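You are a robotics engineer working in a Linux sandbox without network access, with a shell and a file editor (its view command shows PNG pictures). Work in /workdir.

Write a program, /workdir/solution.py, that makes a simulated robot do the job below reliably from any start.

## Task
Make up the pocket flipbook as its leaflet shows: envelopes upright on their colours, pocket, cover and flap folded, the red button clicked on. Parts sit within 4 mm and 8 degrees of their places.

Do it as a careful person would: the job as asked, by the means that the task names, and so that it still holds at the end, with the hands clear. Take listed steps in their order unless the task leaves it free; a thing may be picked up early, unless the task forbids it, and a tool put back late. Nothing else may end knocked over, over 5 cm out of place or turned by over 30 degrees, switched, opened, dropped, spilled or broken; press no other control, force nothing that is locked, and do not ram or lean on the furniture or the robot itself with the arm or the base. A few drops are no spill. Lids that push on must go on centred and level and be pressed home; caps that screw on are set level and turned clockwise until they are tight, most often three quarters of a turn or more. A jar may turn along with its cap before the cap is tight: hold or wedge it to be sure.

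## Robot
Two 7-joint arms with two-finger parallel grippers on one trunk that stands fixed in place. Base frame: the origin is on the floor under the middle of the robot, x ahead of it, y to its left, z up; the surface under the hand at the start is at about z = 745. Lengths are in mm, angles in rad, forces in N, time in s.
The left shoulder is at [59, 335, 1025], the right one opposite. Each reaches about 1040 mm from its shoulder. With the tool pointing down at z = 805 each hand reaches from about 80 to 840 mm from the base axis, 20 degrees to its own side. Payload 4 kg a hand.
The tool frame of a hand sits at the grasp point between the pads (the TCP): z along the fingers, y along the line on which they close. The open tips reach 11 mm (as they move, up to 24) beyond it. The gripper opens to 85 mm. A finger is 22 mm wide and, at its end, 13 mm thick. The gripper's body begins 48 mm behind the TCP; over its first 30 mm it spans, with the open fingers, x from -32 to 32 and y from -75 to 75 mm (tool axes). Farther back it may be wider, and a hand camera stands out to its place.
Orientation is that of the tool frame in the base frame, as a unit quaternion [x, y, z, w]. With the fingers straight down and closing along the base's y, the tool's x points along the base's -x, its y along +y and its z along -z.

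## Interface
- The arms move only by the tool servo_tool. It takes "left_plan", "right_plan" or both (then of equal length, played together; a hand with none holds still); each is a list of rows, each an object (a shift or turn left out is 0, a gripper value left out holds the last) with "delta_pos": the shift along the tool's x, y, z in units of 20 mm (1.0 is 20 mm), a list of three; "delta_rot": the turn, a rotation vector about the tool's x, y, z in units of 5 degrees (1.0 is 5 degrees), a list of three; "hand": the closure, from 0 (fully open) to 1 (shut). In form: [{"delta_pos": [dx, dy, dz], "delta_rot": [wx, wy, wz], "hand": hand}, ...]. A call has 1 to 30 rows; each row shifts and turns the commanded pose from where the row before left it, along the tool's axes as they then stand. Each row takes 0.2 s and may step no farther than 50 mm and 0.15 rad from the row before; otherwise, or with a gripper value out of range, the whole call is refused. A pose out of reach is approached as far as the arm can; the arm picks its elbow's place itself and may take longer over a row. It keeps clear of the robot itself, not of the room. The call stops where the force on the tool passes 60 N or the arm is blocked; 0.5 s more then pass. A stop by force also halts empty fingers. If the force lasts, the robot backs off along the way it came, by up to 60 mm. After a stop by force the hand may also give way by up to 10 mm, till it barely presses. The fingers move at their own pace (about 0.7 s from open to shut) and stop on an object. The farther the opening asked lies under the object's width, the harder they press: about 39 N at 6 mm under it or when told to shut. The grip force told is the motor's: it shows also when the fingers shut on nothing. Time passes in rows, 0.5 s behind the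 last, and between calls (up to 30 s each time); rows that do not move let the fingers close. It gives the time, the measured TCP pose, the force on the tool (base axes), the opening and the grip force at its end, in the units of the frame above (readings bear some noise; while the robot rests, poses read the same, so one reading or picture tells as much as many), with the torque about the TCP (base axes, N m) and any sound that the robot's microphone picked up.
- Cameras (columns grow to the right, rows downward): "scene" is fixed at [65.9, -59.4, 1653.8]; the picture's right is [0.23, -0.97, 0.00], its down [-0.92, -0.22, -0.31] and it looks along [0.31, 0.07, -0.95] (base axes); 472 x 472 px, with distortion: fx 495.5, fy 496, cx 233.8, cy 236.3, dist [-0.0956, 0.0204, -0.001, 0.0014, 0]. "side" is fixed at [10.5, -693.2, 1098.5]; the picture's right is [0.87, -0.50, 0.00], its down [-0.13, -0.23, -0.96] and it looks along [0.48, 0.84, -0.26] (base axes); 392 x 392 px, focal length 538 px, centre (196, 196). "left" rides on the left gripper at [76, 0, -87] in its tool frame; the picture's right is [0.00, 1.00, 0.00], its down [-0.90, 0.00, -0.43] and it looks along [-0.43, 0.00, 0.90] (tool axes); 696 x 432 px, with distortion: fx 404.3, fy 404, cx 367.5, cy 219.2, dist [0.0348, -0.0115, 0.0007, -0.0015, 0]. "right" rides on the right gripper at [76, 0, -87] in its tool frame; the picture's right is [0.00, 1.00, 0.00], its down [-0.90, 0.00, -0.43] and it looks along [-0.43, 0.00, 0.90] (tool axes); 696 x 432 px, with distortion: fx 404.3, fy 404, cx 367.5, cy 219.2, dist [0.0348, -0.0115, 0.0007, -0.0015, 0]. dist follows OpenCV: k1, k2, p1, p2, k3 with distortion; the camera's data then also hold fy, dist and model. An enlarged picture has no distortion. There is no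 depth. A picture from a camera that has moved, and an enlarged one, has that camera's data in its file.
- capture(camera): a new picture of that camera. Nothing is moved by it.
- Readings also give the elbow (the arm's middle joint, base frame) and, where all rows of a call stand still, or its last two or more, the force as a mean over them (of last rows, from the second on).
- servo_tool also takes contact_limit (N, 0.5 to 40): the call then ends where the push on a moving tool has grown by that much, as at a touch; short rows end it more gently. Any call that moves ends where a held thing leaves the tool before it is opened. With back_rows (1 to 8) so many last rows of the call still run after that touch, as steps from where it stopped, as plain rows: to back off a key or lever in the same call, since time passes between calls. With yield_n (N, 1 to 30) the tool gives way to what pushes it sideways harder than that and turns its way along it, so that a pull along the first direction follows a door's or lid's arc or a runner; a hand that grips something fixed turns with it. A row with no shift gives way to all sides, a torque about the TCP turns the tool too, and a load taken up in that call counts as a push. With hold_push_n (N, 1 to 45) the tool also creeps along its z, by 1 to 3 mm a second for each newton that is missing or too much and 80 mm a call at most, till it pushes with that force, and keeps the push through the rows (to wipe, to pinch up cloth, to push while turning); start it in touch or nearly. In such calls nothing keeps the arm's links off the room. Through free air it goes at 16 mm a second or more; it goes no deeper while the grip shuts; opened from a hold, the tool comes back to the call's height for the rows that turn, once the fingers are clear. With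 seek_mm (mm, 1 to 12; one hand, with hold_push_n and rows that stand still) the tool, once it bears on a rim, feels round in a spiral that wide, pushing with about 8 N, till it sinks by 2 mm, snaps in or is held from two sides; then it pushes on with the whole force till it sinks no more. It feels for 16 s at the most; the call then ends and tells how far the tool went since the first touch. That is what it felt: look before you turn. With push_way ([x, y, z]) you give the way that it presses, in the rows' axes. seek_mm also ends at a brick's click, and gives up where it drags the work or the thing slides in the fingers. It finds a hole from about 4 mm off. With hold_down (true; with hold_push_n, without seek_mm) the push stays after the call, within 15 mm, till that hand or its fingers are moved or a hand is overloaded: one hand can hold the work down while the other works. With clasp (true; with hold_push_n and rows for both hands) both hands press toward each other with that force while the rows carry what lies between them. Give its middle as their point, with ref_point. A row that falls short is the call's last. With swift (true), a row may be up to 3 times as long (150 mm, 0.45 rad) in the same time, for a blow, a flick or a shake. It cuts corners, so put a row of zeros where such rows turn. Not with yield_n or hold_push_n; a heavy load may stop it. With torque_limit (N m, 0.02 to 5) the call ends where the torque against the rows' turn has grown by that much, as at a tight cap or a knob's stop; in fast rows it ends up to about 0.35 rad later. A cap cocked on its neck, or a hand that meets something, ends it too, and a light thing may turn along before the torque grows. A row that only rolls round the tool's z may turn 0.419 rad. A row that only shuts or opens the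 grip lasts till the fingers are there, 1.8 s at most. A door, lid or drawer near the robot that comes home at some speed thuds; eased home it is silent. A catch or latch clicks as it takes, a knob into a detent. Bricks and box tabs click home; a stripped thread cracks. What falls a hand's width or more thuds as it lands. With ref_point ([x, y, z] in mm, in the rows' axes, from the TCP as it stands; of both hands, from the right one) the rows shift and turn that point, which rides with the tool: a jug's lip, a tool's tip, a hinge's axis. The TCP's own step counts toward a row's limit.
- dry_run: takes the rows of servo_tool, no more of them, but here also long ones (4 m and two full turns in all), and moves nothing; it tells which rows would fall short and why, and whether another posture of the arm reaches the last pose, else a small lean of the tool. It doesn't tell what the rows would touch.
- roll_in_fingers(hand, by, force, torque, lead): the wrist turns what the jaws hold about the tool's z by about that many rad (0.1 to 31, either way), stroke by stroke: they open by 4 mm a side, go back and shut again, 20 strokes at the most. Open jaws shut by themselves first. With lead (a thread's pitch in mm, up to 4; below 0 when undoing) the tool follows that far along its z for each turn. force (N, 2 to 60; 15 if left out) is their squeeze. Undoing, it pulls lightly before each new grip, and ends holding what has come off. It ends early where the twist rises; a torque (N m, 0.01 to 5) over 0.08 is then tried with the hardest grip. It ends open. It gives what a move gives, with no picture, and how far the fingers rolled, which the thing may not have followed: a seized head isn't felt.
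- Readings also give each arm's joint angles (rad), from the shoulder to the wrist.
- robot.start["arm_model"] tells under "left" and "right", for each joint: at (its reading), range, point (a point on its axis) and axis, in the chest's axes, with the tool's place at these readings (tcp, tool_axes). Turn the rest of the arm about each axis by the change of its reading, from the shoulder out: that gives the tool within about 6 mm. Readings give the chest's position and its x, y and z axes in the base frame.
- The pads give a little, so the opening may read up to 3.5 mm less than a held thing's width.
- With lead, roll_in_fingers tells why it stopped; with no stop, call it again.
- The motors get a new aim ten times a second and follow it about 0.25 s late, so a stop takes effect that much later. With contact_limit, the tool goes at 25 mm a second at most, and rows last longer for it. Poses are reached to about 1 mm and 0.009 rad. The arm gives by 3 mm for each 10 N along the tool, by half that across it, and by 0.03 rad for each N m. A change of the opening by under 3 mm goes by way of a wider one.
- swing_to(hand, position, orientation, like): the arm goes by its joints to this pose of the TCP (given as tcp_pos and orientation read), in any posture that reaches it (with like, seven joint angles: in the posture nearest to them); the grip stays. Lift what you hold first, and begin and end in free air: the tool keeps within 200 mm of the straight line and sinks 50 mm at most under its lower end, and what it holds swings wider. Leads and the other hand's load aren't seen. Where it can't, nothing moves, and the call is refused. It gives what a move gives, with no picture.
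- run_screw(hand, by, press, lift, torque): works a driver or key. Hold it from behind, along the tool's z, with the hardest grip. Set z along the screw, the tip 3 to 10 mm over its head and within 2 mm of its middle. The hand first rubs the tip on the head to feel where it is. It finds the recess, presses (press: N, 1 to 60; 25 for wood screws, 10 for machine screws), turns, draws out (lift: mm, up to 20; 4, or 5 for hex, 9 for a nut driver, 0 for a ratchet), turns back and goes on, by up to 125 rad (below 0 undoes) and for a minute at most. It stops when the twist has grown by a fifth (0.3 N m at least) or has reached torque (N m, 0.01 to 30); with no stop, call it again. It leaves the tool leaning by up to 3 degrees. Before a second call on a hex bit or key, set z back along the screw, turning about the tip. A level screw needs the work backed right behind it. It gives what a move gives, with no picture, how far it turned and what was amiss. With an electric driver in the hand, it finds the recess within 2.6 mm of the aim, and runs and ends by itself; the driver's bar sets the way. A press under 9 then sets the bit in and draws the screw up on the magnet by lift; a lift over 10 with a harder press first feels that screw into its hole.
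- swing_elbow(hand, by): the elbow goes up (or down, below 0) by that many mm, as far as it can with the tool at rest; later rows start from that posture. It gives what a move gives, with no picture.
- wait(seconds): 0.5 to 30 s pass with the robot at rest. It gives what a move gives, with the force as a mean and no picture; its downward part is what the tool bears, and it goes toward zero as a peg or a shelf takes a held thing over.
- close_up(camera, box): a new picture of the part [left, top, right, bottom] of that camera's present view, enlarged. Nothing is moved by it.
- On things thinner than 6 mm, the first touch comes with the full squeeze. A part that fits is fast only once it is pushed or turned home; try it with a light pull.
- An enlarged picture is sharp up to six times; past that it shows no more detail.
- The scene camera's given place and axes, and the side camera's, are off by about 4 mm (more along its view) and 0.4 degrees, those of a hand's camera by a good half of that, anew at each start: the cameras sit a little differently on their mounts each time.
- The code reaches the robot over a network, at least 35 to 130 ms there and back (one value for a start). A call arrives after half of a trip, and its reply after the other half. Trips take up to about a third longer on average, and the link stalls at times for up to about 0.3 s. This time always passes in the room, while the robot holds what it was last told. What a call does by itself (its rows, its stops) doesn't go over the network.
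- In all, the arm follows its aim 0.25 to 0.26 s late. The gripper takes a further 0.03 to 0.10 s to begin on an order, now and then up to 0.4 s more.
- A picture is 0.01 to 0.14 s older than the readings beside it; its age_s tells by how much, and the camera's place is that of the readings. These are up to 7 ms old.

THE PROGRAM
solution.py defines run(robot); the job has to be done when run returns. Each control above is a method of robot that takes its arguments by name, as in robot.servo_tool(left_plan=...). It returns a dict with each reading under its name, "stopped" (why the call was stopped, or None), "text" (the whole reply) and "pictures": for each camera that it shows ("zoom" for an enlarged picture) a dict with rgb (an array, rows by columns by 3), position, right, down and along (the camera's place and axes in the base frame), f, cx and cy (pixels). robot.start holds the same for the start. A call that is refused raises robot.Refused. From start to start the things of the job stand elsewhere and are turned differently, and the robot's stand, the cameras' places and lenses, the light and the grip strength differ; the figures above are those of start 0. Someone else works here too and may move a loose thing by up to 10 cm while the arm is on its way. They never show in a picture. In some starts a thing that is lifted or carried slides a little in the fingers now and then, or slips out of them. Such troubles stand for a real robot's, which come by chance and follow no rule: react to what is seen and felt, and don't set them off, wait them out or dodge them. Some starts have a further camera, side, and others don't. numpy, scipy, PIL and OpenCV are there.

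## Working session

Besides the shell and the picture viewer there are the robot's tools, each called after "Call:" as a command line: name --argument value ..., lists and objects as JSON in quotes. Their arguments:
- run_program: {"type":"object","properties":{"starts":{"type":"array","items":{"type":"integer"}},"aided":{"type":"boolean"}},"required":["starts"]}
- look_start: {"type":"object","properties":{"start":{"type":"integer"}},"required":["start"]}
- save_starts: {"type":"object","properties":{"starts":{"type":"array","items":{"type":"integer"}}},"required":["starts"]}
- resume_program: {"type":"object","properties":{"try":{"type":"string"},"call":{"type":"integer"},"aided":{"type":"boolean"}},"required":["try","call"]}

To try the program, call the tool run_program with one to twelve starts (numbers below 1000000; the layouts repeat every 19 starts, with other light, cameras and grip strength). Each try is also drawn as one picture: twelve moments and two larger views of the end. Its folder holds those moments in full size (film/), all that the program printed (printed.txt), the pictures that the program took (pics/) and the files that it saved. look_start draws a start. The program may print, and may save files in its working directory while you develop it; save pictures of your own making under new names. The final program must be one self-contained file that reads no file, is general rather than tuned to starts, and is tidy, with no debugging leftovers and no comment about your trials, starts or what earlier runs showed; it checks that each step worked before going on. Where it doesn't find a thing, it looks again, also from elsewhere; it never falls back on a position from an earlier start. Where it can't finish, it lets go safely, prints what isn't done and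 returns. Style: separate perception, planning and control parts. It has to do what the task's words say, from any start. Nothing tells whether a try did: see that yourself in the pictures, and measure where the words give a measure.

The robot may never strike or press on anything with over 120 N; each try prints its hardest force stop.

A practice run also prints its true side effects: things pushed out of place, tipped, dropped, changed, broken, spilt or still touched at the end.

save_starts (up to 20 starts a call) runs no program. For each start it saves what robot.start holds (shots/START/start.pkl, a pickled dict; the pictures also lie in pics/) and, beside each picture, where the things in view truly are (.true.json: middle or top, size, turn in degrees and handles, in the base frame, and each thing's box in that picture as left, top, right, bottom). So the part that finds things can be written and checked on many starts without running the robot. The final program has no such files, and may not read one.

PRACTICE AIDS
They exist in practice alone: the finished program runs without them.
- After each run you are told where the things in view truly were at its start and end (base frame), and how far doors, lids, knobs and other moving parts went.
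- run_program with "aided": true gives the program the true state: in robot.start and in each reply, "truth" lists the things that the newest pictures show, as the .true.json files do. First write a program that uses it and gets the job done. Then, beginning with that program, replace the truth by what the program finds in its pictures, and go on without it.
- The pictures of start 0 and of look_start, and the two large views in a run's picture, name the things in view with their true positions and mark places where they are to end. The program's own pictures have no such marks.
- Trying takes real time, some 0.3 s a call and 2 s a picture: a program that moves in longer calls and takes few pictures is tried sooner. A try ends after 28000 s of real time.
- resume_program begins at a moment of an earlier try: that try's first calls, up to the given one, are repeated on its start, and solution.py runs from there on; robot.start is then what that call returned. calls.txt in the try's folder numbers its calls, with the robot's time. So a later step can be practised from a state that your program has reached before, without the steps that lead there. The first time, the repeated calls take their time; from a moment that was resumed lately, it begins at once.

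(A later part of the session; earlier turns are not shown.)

```bash
cd /workdir && ls && wc -l src/*.py && cat exp_sp.py sp.sh
```

```text
build.py
coll.py
collect.py
cv.sh
d1.py
dev.py
e1.py
ed.py
exp.py
exp_a.py
exp_d.py
exp_drop.py
exp_e.py
exp_fine.py
exp_g.py
exp_h.py
exp_i.py
exp_j.py
exp_sp.py
expl.py
fine.sh
fl.sh
hh.py
hs.sh
kin.py
lay.json
layouts.py
ld.sh
lg.sh
lib0.py
lib1.py
lq.sh
lx.sh
mk.sh
mkx.py
mock.py
mont.py
old
ov.py
pics
rectify.py
runs
shots
solution.py
sp.sh
src
start0
t1.py
t10.py
t11.py
t12.py
t13.py
t14.py
t15.py
t16.py
t17.py
t18.py
t19.py
t2.py
t20.py
t21.py
t22.py
t23.py
t24.py
t25.py
t3.py
t4.py
t5.py
t6.py
t7.py
t8.py
t9.py
top.py
view
wrap.py
run 059: gusset squaring in (final 56..72), cover overdrive 98 lands 73..97 OK. cream fallen on book NOT seen (paleness), false positive on blue patch
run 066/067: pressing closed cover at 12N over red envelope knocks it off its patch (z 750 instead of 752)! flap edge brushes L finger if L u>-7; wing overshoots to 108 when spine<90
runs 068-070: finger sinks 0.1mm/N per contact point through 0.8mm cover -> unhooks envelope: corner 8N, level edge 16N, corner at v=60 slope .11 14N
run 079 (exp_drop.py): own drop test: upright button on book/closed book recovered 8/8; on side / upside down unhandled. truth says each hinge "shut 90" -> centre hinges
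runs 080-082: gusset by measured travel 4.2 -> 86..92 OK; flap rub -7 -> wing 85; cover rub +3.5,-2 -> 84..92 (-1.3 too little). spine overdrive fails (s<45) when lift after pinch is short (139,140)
   172 src/a_geom.py
   159 src/b_view.py
   294 src/b_w_fit.py
   139 src/c_kin.py
    36 src/d_hand.py
   382 src/d_plan.py
   216 src/e_ctl.py
   147 src/f_find.py
   464 src/f_job.py
    83 src/x_dev.py
  2092 total

import sys
def spine_line(tag):
    l, r = J.left, J.right
    builtins.print('  SP', tag, np.round(J.book.local(l.pos + l.rot @ [0, 0, 24]), 1).tolist(), 'ang', round(float(np.degrees(np.arctan2(-l.rot[2, 2], l.rot[:, 2] @ J.book.u))), 1), 'aim', np.round(J.book.local(l.aim + l.aim_rot @ [0, 0, 24]), 1).tolist(),
                   'R', np.round(J.book.local(r.tip), 1).tolist(), 'F', np.round(l.force @ J.book.rot, 1).tolist(), 'T', round(float(l.torque @ J.book.v), 2), end=' ', file=LOG); info('sp', r=60)
_f = Arm.follow
def f(self, way, **k):
    if self.name == 'left' and 3 < self.width < 6 and k.get('width') is None and sys._getframe(1).f_code.co_name in ('fold_cover', 'bend_spine', 'go'):
        if len(way) > 1: spine_line('start')
        for part in way:
            r = _f(self, [part], **k); spine_line('step')
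        return r
    return _f(self, way, **k)
Arm.follow = f
_land = Job.land
def land(self, arm, fold, way, *a):
    arm.follow(way, step=2.5, contact_limit=3); spine_line('land'); raise Failed('stop')
Job.land = land
Job.let_go = lambda self: None
for f in /workdir/runs/$1*/log.txt; do echo $f | cut -d/ -f4; grep -E " SP " $f | sed 's/  */ /g; s/ (r.*//; s/, /,/g; s/ SP//; s/# sp g[0-9]* p[0-9]*//; s/ w-*[0-9]* f-*[0-9]*//'; done
```

```bash
cd /workdir && cat src/d_plan.py
```

```text
def fork(point, axes, width, fold):
    """The pose of open fingers whose outer one, seen from the book, has its inner tip at a point."""
    return point - axes @ [0, np.sign(axes[:, 1] @ fold.out) * width / 2, tip_reach(width)], axes


def behind(fold, axes, strip_angle, angle, reach, side):
    """The pose in which the shut fingers touch a panel's outside."""
    tips = np.array([[x, y, z] for x in (-9, 9) for y, z in ((-5, 24), (5, 24), (-12.5, 17.5), (12.5, 17.5))])
    depth = ((tips @ axes.T - lowest_tip(axes)) @ fold.along(angle + 90)).max()
    return pressing(fold.point(strip_angle, angle, reach, side, -0.5 - depth), axes)


def pinching(strip_angle, angle):
    """The pose in which the fingers pinch the raised cover."""
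    return tips_at(COVER.point(strip_angle, angle, 50, COVER_SIDE, 1.6), tool(0, 90 - angle, 180))


def over_button(point, azimuth, lean):
    """The pose that holds the button with its foot at a point; the wrist and its camera lean toward the azimuth."""
    return tips_at(np.asarray(point, float) + 4.8 * UP, tool(azimuth + 90, lean, azimuth))


def over_envelope(roll=0, pitch=0, aside=0):
    """The pose that grips an envelope, in its frame, with the tips just under it; and the opening that it then has."""
    span, axes = ENVELOPE[roll // 90 % 2], tool(roll, pitch, 90)
    return tips_at(aside * axes[:, 0] - GRIP_DEPTH * UP, axes, span), span


def finger_room(pose, span, play, ground):
    """How far each finger could go under an envelope's underside, standing this wide of it, till it met the ground."""
    x, y, z = ((ground - pose[0]) @ pose[1]).T
    beyond = np.array([-y, y]) - (span + play) / 2
    room = z - tip_reach(span) + GRIP_DEPTH + 6.5 * (beyond > PAD + 1)
    return np.where((np.abs(x) < 12.5) & (beyond > 1) & (beyond < 14), room, 4).min(1).clip(max=4)


def looking_at(point, azimuth, height=135.0):
    """An upright pose above a point, with the camera toward an azimuth."""
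    return np.array([*point[:2], TABLE + height]), tool(azimuth + 90)


def parked(model):
    return looking_at([330, 430 * model.outward], 180, 275)


def calibration_poses(outward, turned):
    """Poses over the book, in its frame: the camera on the hand's own side, upright and leaning, and then in front."""
    side = 90 + 95 * outward + turned
    return [(np.array([-30, 0, 135]), tool(side + 90)), backed(tips_at([-30, 0, 0], tool(side + 90, 22, side)), 80),
            (np.array([-30, 0, 135]), tool(5 * outward + turned))]


def flap_axes(azimuth):
    """The right hand's axes as it lays the flap down and holds it, leaning far out of the button's way."""
    return tool(azimuth + 112, 40, azimuth)


# The hands' axes, places and ways at the book, in its frame. A panel's state is (strip's angle, panel's angle).
POCKET_SIDE, COVER_SIDE, SWEEP_SIDE, FLAP_SIDE, FLAP_HOLD_SIDE = 33.0, 30.0, 42.0, -22.0, -37.0
POCKET_AXES, SWEEP_AXES = tool(75, 32, 0), tool(-7, 32, 173)
BOOK_HOLD = pressing([-4, 35, 4], tool(0, 25, 180))

POCKET_START = pressing([POCKET_SIDE, -119.5, 2.5], tool(75, 12, 0))
POCKET_STAND, POCKET_SWEEP = (
    [pressing(POCKET.point(strip, angle, reach, side) - 13.5 * V, tool(75, lean, 0)) for angle, reach, side, lean in way]
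    for strip, way in ((10, ((90, 18, 33, 12), (90, 2, 33, 12))),
                       (90, ((105, 12, 32, 14), (120, 22, 30, 22), (135, 30, 28, 30), (150, 37, 28, 32),
                             (166, 44, 28, 32)))))
POCKET_HOLD = pressing([28, -31, 5], POCKET_AXES)
POCKET_TIP_HOLD = pressing([50, -40, 4], POCKET_AXES)
POCKET_LEAVE = [pressing(point, POCKET_AXES) for point in ([56, -42, 6], [66, -42, 16], [72, -35, 18], [72, 20, 18])]
FLAP_HOLD = pressing([72, 20, 1], POCKET_AXES)

COVER_CREASE = fork(np.array([-141, COVER_SIDE, 0]), tool(0, 8, 180), 64, COVER)
COVER_RETURN, COVER_RAISE = (
    [fork(COVER.point(0, angle, reach, COVER_SIDE), tool(0, 25, 180), 50, COVER) for angle, reach in way]
    for way in (((55, 102), (30, 100), (6, 92)), ((10, 72), (25, 66), (40, 62), (52, 58))))
COVER_FORK = COVER_RETURN[-1]
COVER_RAISE.append(pinching(10, 86))
SPINE_BEND = [pinching(*state) for state in ((4, 104), (30, 100), (55, 100), (80, 100), (97, 100), (52, 98))]
COVER_ROUND, COVER_SWEEP, COVER_LAND = (
    [behind(COVER, SWEEP_AXES, *state, SWEEP_SIDE) for state in way] for way in (
        ((50, 80, 103), (50, 55, 100), (50, 52, 66), (50, 70, 54), (55, 90, 52)),
        ((62, 105, 52), (66, 115, 50), (72, 125, 48), (78, 135, 45), (84, 145, 41), (88, 152, 39), (92, 158, 37),
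         (94, 162, 37)),
        ((94, 163, 30), (95, 175, 30), (95, 189, 30))))
COVER_HOLD = pressing([-13, SWEEP_SIDE, 10], SWEEP_AXES)
COVER_RUBS, FLAP_RUBS = (1.5, 3, 4.5, 6, 8), (-1, -2, -3, 1.5, 3)
GUSSET_TRAVEL = 4.2
COVER_PRESS = 9.0  # Much more, or a corner of the finger instead of its level edge, unhooks the envelope underneath.

PIN_LOOKS = [tips_at([u, v, 80], tool(roll, 20, 0)) for u, v, roll in ((65, -12, 75), (60, -35, 50), (80, -12, 75))]
FLAP_CREASE, FLAP_FOOT, FLAP_UPRIGHT = (fork(np.array([u, FLAP_SIDE, z]), tool(0, 16, 0), 44, FLAP)
                                        for u, z in ((95.5, 0), (58, 4), (43, 10)))
FLAP_AZIMUTHS = (-90, -105, -120)

GRIP_PLAY, GRIP_DEPTH, BUTTON_LEAN = 9.0, 2.5, 17.0
BUTTON_WIDTH = 2 * BUTTON_RADIUS
ENVELOPE_GRIPS = [*product((0, 180), (0, 7, -7, -14), [0]), *product((90, 270), [0], [0]),
                  *product(range(0, 360, 90), [0], (-11, 11))]
PROBES = [np.zeros(3)] + [radius * heading(angle + 12 * radius) for radius in (2.2, 4) for angle in range(0, 360, 60)]


def flap_sweep(azimuth):
    return [pressing(point, flap_axes(azimuth)) for point in ([80, FLAP_HOLD_SIDE, 22], [21, FLAP_HOLD_SIDE, 13])]


def flap_landing(azimuth):
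    return [behind(FLAP, flap_axes(azimuth), *state, FLAP_HOLD_SIDE) for state in (
        (50, 80, 14), (62, 100, 15), (75, 120, 16), (86, 140, 18), (93, 152, 20), (95, 160, 21), (94, 170, 21),
        (92, 185, 21))]


def button_press(azimuth):
    """The left hand's pose with the button home, while the right one holds the flap leaning toward the azimuth."""
    return over_button([*PIN[:2], BUTTON_SEAT], azimuth + 195, BUTTON_LEAN)


def stations(azimuth):
    """The runs of poses that the folding takes, as (hand, opening, poses)."""
    return [("left", 0, [BOOK_HOLD, COVER_HOLD]), ("left", 64, [COVER_CREASE]), ("left", 50, [COVER_FORK]),
            ("right", 0, [POCKET_START, POCKET_HOLD, FLAP_HOLD]), ("right", 44, [FLAP_CREASE, FLAP_UPRIGHT]),
            ("right", 0, flap_sweep(azimuth)), ("left", 18, [button_press(azimuth)])]


def thinned(points, gap):
    return points[np.unique(np.round(points / gap), axis=0, return_index=True)[1]]


@lru_cache(None)
def working_space(azimuth):
    """Points of the space that the hands take up during the folding, in the book's frame."""
    points = np.vstack([skin(pose, width) for _, width, poses in stations(azimuth) for pose in poses])
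    low = points[:, 2] < 30
    return np.vstack([thinned(points[low], 3), thinned(points[~low & (points[:, 2] < LEAFLET_HEIGHT)], 14)])


def pin_blocks(book):
    return [(book.moved(*PIN[:2]), 5, 5, PIN[2])]


def open_book_blocks(book):
    """The open book as blocks: (frame of the middle, half width, half depth, height)."""
    return [(book.moved(-46, 0), 89, 60, 10), (book.moved(65, 0), 23, 45, 14), (book.moved(27, -80), 11, 19, 13),
            (book.moved(0, -69), 39, 9, 6), *pin_blocks(book)]


def closed_book_blocks(book):
    return [(book, 45, 62, PIN[2]), *pin_blocks(book)]


def button_blocks(button):
    return [(button, BUTTON_RADIUS, BUTTON_RADIUS, BUTTON_HEIGHT)]


def envelope_blocks(envelopes):
    return [(Frame(*envelope.origin[:2], envelope.yaw), *np.divide(ENVELOPE, 2), envelope.height + ENVELOPE_THICK)
            for envelope in envelopes]


def block_gap(points, blocks):
    gaps = [np.linalg.norm(np.maximum(beyond, 0), axis=1) + np.minimum(beyond.max(1), 0)
            for frame, *size in blocks for beyond in [np.abs(frame.local(points)) - size]]
    return min((gap.min() for gap in gaps), default=np.inf)


def footprint(blocks):
    return np.vstack([frame.at(edges(corners(2 * width, 2 * depth))[0][::3]) for frame, width, depth, _ in blocks])


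def shortfall(gap, wanted):
    return max(0.0, wanted - gap)


class Room:
    """What stands round the book: the rests, the leaflet, and a kit of tall parts left of the left rest."""

    def __init__(self):
        self.leaflet, self.rests, self.kit, self.table = None, [], [], None

    def furnish(self, book, envelopes, button):
        leaflet = self.leaflet
        self.rests = [(Frame(*e.origin[:2], e.yaw), 26, 40, REST_TOP) for e in envelopes if e.height == REST_TOP]
        known = [footprint(open_book_blocks(book) + button_blocks(button) + self.rests)]
        left = [frame.origin for frame, *_ in self.rests if book.local(frame.origin)[0] < -40]
        if left:
            self.kit = [(Frame(*np.mean(left, 0)[:2], (leaflet or book).yaw).moved(-260, 50), 200, 220, 120)]
        if leaflet:
            known.append(leaflet.at([[-LEAFLET_WIDTH / 2, 0, 0], [LEAFLET_WIDTH / 2, 0, 0]]))
        self.table = ConvexHull(np.vstack(known)[:, :2]).equations

    def gap(self, points, more=()):
        gap = block_gap(points, [*self.rests, *more])
        if self.leaflet:
            u, v, z = self.leaflet.local(points).T
            cos, sin, _ = heading(LEAFLET_LEAN)
            beyond = [np.abs(u) - LEAFLET_WIDTH / 2, z * sin - v * cos, z - LEAFLET_HEIGHT, v - 200]
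            gap = min(gap, np.max(beyond, 0).min() - LEAFLET_DOUBT)
        return gap

    def overhang(self, points):
        """How far points lie outside the part of the table that is known from the things on it."""
        return max(0.0, (np.atleast_2d(points)[:, :2] @ self.table[:, :2].T + self.table[:, 2]).max())


class Planner:
    """Chooses places, grips and routes."""

    def __init__(self, models, room):
        self.models, self.room = models, room
        self.balked = []

    def book_cost(self, book, azimuth):
        strain = sum(self.models[hand].strain([book.pose(pose) for pose in poses])
                     for hand, _, poses in stations(azimuth))
        return (strain + 2 * shortfall(self.room.gap(book.at(working_space(azimuth))), 7)
                + 2 * shortfall(self.room.gap(footprint(open_book_blocks(book)) + 6 * UP), 3)
                + 0.5 * self.room.overhang(book.at([[-145, 30, 0], [100, -22, 0], [-43, -60, 0], [43, -60, 0]])))

    def book_place(self, book):
        """Where near its place the book leaves both hands room and reach, and the flap hand's lean for it."""
        def cost(move):
            u, v, yaw, azimuth = move
            if np.hypot(u, v) > 38 or abs(yaw) > 22 or azimuth not in FLAP_AZIMUTHS:
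                return np.inf
            return (self.book_cost(book.moved(u, v, yaw), azimuth) + 0.02 * np.hypot(u, v) + 0.06 * abs(yaw)
                    - 0.02 * azimuth)

        cost = lru_cache(None)(cost)
        best = (0, 0, 0, FLAP_AZIMUTHS[1])
        for size in (12, 6, 3):
            steps = [np.array([size * u, size * v, 0, 0]) for u in (-1, 0, 1) for v in (-1, 0, 1)]
            steps += [sign * np.array(step) for sign in (1, -1) for step in ([0, 0, size // 3 * 2, 0], [0, 0, 0, 15])]
            while (better := min((tuple(best + step) for step in steps), key=cost)) != best \
                    and cost(better) < cost(best):
                best = better
        stay = min(((0, 0, 0, azimuth) for azimuth in FLAP_AZIMUTHS), key=cost)
        if cost(stay) < cost(best) + 2:
            best = stay
        return book.moved(*best[:3]), int(best[3])

    def worth_sliding(self, book, goal, azimuth):
        return not book.near(goal, 3, 2) and self.book_cost(book, azimuth) > self.book_cost(goal, azimuth) + 2

    def slide_grip(self, book, goal):
        """The hand, and its pose in the book's frame, that can drag the book to a goal."""
        def cost(choice):
            hand, grip = choice
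            poses = [frame.pose(grip) for frame in (book, goal)]
            return (self.models[hand].strain([raised(poses[0], 80), *poses])
                    + sum(shortfall(self.room.gap(skin(pose, FULL_OPEN)[::5]), 10) for pose in poses))

        return min(product(HANDS, [tips_at([-5, 0, CARD_TOP], tool(roll), FULL_OPEN) for roll in (-90, 90)]), key=cost)

    def balks(self, pose):
        """How many grips like this one have failed."""
        return sum(np.linalg.norm(position - pose[0]) < 8 and angle_between(axes, pose[1]) < 0.5
                   for position, axes in self.balked)

    def envelope_grip(self, envelope, target, ground, clinging):
        """The hand, its pose in the envelope's frame, and its span, that suit both the envelope and its place.

        An envelope that may cling to a patch is rather taken across its depth, as it can then be peeled off.
        """
        def rooms(grip, span):
            return (finger_room(envelope.pose(grip), span, play, ground) for play in (GRIP_PLAY, 0))

        def cost(choice):
            hand, (roll, pitch, aside) = choice
            model, (grip, span) = self.models[hand], over_envelope(roll, pitch, aside)
            pick, place = envelope.pose(grip), target.pose(grip)
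            opened, closed = rooms(grip, span)
            room = min(*opened, *closed)
            return (model.strain([raised(pick, 75), pick, place]) - 0.004 * model.outward * pick[0][1]
                    + 2 * (roll != 0) + 0.3 * abs(pitch) + 0.1 * abs(aside) + 6 * self.balks(pick)
                    + 2 * shortfall(room, 2) + 10 * shortfall(room, -0.5) + 8 * shortfall(min(closed - opened), -0.5)
                    + 5 * shortfall(finger_room(place, span, 0, ground).min(), -4)
                    + 8 * (clinging and span == ENVELOPE[0])
                    + shortfall(self.room.gap(skin(pick, span + GRIP_PLAY)[::5] + 15 * UP), 3))

        ground = np.vstack([ground, Frame(*envelope.origin[:2], 0).at(sheet(120, 120, 0))])
        hand, style = min(product(self.models, ENVELOPE_GRIPS), key=cost)
        grip, span = over_envelope(*style)
        return hand, backed(grip, np.clip(GRIP_DEPTH - np.min([*rooms(grip, span)]), 0, GRIP_DEPTH)), span

    def look(self, point, hands, side, other=None):
        """A hand and a pose from which it sees a point well, rather with the camera toward an azimuth than not."""
        def cost(choice):
            hand, azimuth, lean = choice
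            pose = view_pose(azimuth, lean)
            crowd = shortfall(other.query(skin(pose, 60)[::5])[0].min(), 25) if other else 0
            model = self.models[hand]
            return (model.strain([pose]) + 0.02 * abs(wrap(azimuth - side)) + 0.2 * lean + 2 * crowd
                    + 2 * shortfall(self.room.gap(skin(pose, 60)[::5]), 20) - 0.004 * model.outward * point[1])

        def view_pose(azimuth, lean):
            return backed(tips_at([*point[:2], TABLE], tool(azimuth + 90, lean, azimuth)), 125)

        hand, azimuth, lean = min(product(hands, range(45, 316, 45), (0, 20)), key=cost)
        return hand, view_pose(azimuth, lean)

    def button_grip(self, hands, places, lean, blocks, other=None, then=None):
        """(cost, hand, azimuth) of the best grip on the button at each of `places`, clear of the blocks beside it."""
        def cost(hand, azimuth):
            poses = [over_button(place.origin, azimuth, lean) for place in places]
            points = np.vstack([skin(pose, BUTTON_WIDTH + GRIP_PLAY) for pose in poses])
            total = self.models[hand].strain(poses + [then] if then else poses)
            total -= 0.003 * self.models[hand].outward * places[0].origin[1] * (len(hands) - 1)
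            total += 2 * shortfall(self.room.gap(points, blocks + self.room.kit), 5)
            total += 6 * self.balks(poses[0])
            if other:
                total += 2 * shortfall(other.query(points[::3], distance_upper_bound=30)[0].min(), 20)
            return total + 0.3 * angle_between(poses[0][1], then[1] if then else tool(270))

        if places[0].height:
            blocks = [block for block in blocks if block_gap(places[0].origin[None], [block]) > 1]
        return min((cost(hand, azimuth), hand, azimuth) for hand in hands for azimuth in range(0, 360, 15))

    def button_place(self, button, book, goal, azimuth):
        """Where the button is out of the folding's way and in the left hand's reach at the end; None if it is so now."""
        right = self.models["right"]
        sweep = [goal.pose(pose) for pose in flap_sweep(azimuth)]
        posture = right.posture(*sweep[-1], right.best_swivel(sweep)[0])
        holder = cKDTree(skin(sweep[-1], 0) if posture is None else right.body(posture, 0))
        hands, press = goal.at(working_space(azimuth)), goal.pose(button_press(azimuth))

        def crowding(place, margin):
            point = place.at([[0, 0, 5]])
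            return 2 * (shortfall(block_gap(hands, button_blocks(place)), 8)
                        + shortfall(self.room.gap(point, open_book_blocks(book) + open_book_blocks(goal)), margin))

        def reach(place):
            return self.button_grip(["left"], [place], BUTTON_LEAN, closed_book_blocks(goal), holder, press)[0]

        best, best_cost = None, crowding(button, 13) + reach(button) - 3 + shortfall(60, goal.local(button.origin)[0])
        spots = [goal.moved(u, v) for u in range(-190, -9, 15) for v in (85, 100, 115, -85, -100, -115)]
        for place in sorted(spots, key=lambda spot: np.linalg.norm(spot.origin - goal.at([-80, 90, 0]))):
            cost = crowding(place, 22) + 2 * self.room.overhang(place.origin)
            if best_cost > 1 and cost < best_cost and (cost := cost + reach(place)) < best_cost:
                best, best_cost = Frame(*place.origin[:2], 0), cost
        return best

    def swivels(self, hand, joints, poses, other):
        """The few swivels of the elbow that suit a run of poses best, coming from these joint angles."""
        model, costs = self.models[hand], {}
        for swivel in range(-20, 81, 10):
            ease = model.ease_along(poses, swivel)
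            if ease > -0.2:
                postures = [model.posture(*pose, swivel) for pose in poses]
                forearm = np.vstack([model.forearm(posture) for posture in postures])
                gap = min(self.room.gap(forearm, self.room.kit), other.query(forearm, distance_upper_bound=40)[0].min())
                costs[swivel] = (60 * shortfall(ease, 0.4) + shortfall(gap, 30) + 0.04 * abs(swivel - 30)
                                 + 2 * np.abs(postures[0] - joints).max())
        return sorted(costs, key=costs.get)[:3]

    def routes(self, hand, joints, width, poses, other):
        """Ways through the air to the first of the poses, as lists of (pose, posture), the safest first."""
        model = self.models[hand]

        def clearances(postures):
            points = np.vstack([model.body(posture, width)[::4] for posture in postures])
            return np.array([self.room.gap(points), block_gap(points, self.room.kit), points[:, 2].min() - TABLE - PIN[2],
                             other.query(points, distance_upper_bound=30)[0].min()])

        off, tight = model.refined(joints, backed(model.forward(joints)[:2], 80)), []
        for swivel in self.swivels(hand, joints, poses, other):
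            goal, over, park = (model.reaching(pose, swivel) for pose in (poses[0], raised(poses[0], 90), parked(model)))
            aside = [np.r_[park[:4], wrist[4:]] for wrist in (joints, goal)]
            ends = clearances([joints, goal])
            for via in ([], [over], [off], [off, over], [off, *aside, over], [*aside, over], aside):
                if all(model.ease(posture) > -0.2 for posture in via):
                    way = [(model.forward(posture)[:2], posture) for posture in via] + [(poses[0], goal)]
                    gaps = clearances(np.vstack([np.linspace(a, b, int(np.abs(b - a).max() / 0.15) + 3)
                                                 for a, b in zip([joints, *via], [*via, goal])]))
                    lack = np.max(np.minimum(ends - 2, 15) - gaps)
                    if lack <= 0:
                        yield way
                    elif np.all(gaps > np.minimum(ends - 6, 0)):
                        tight.append((lack, way))
        yield from (way for _, way in sorted(tight, key=lambda item: item[0]))
```

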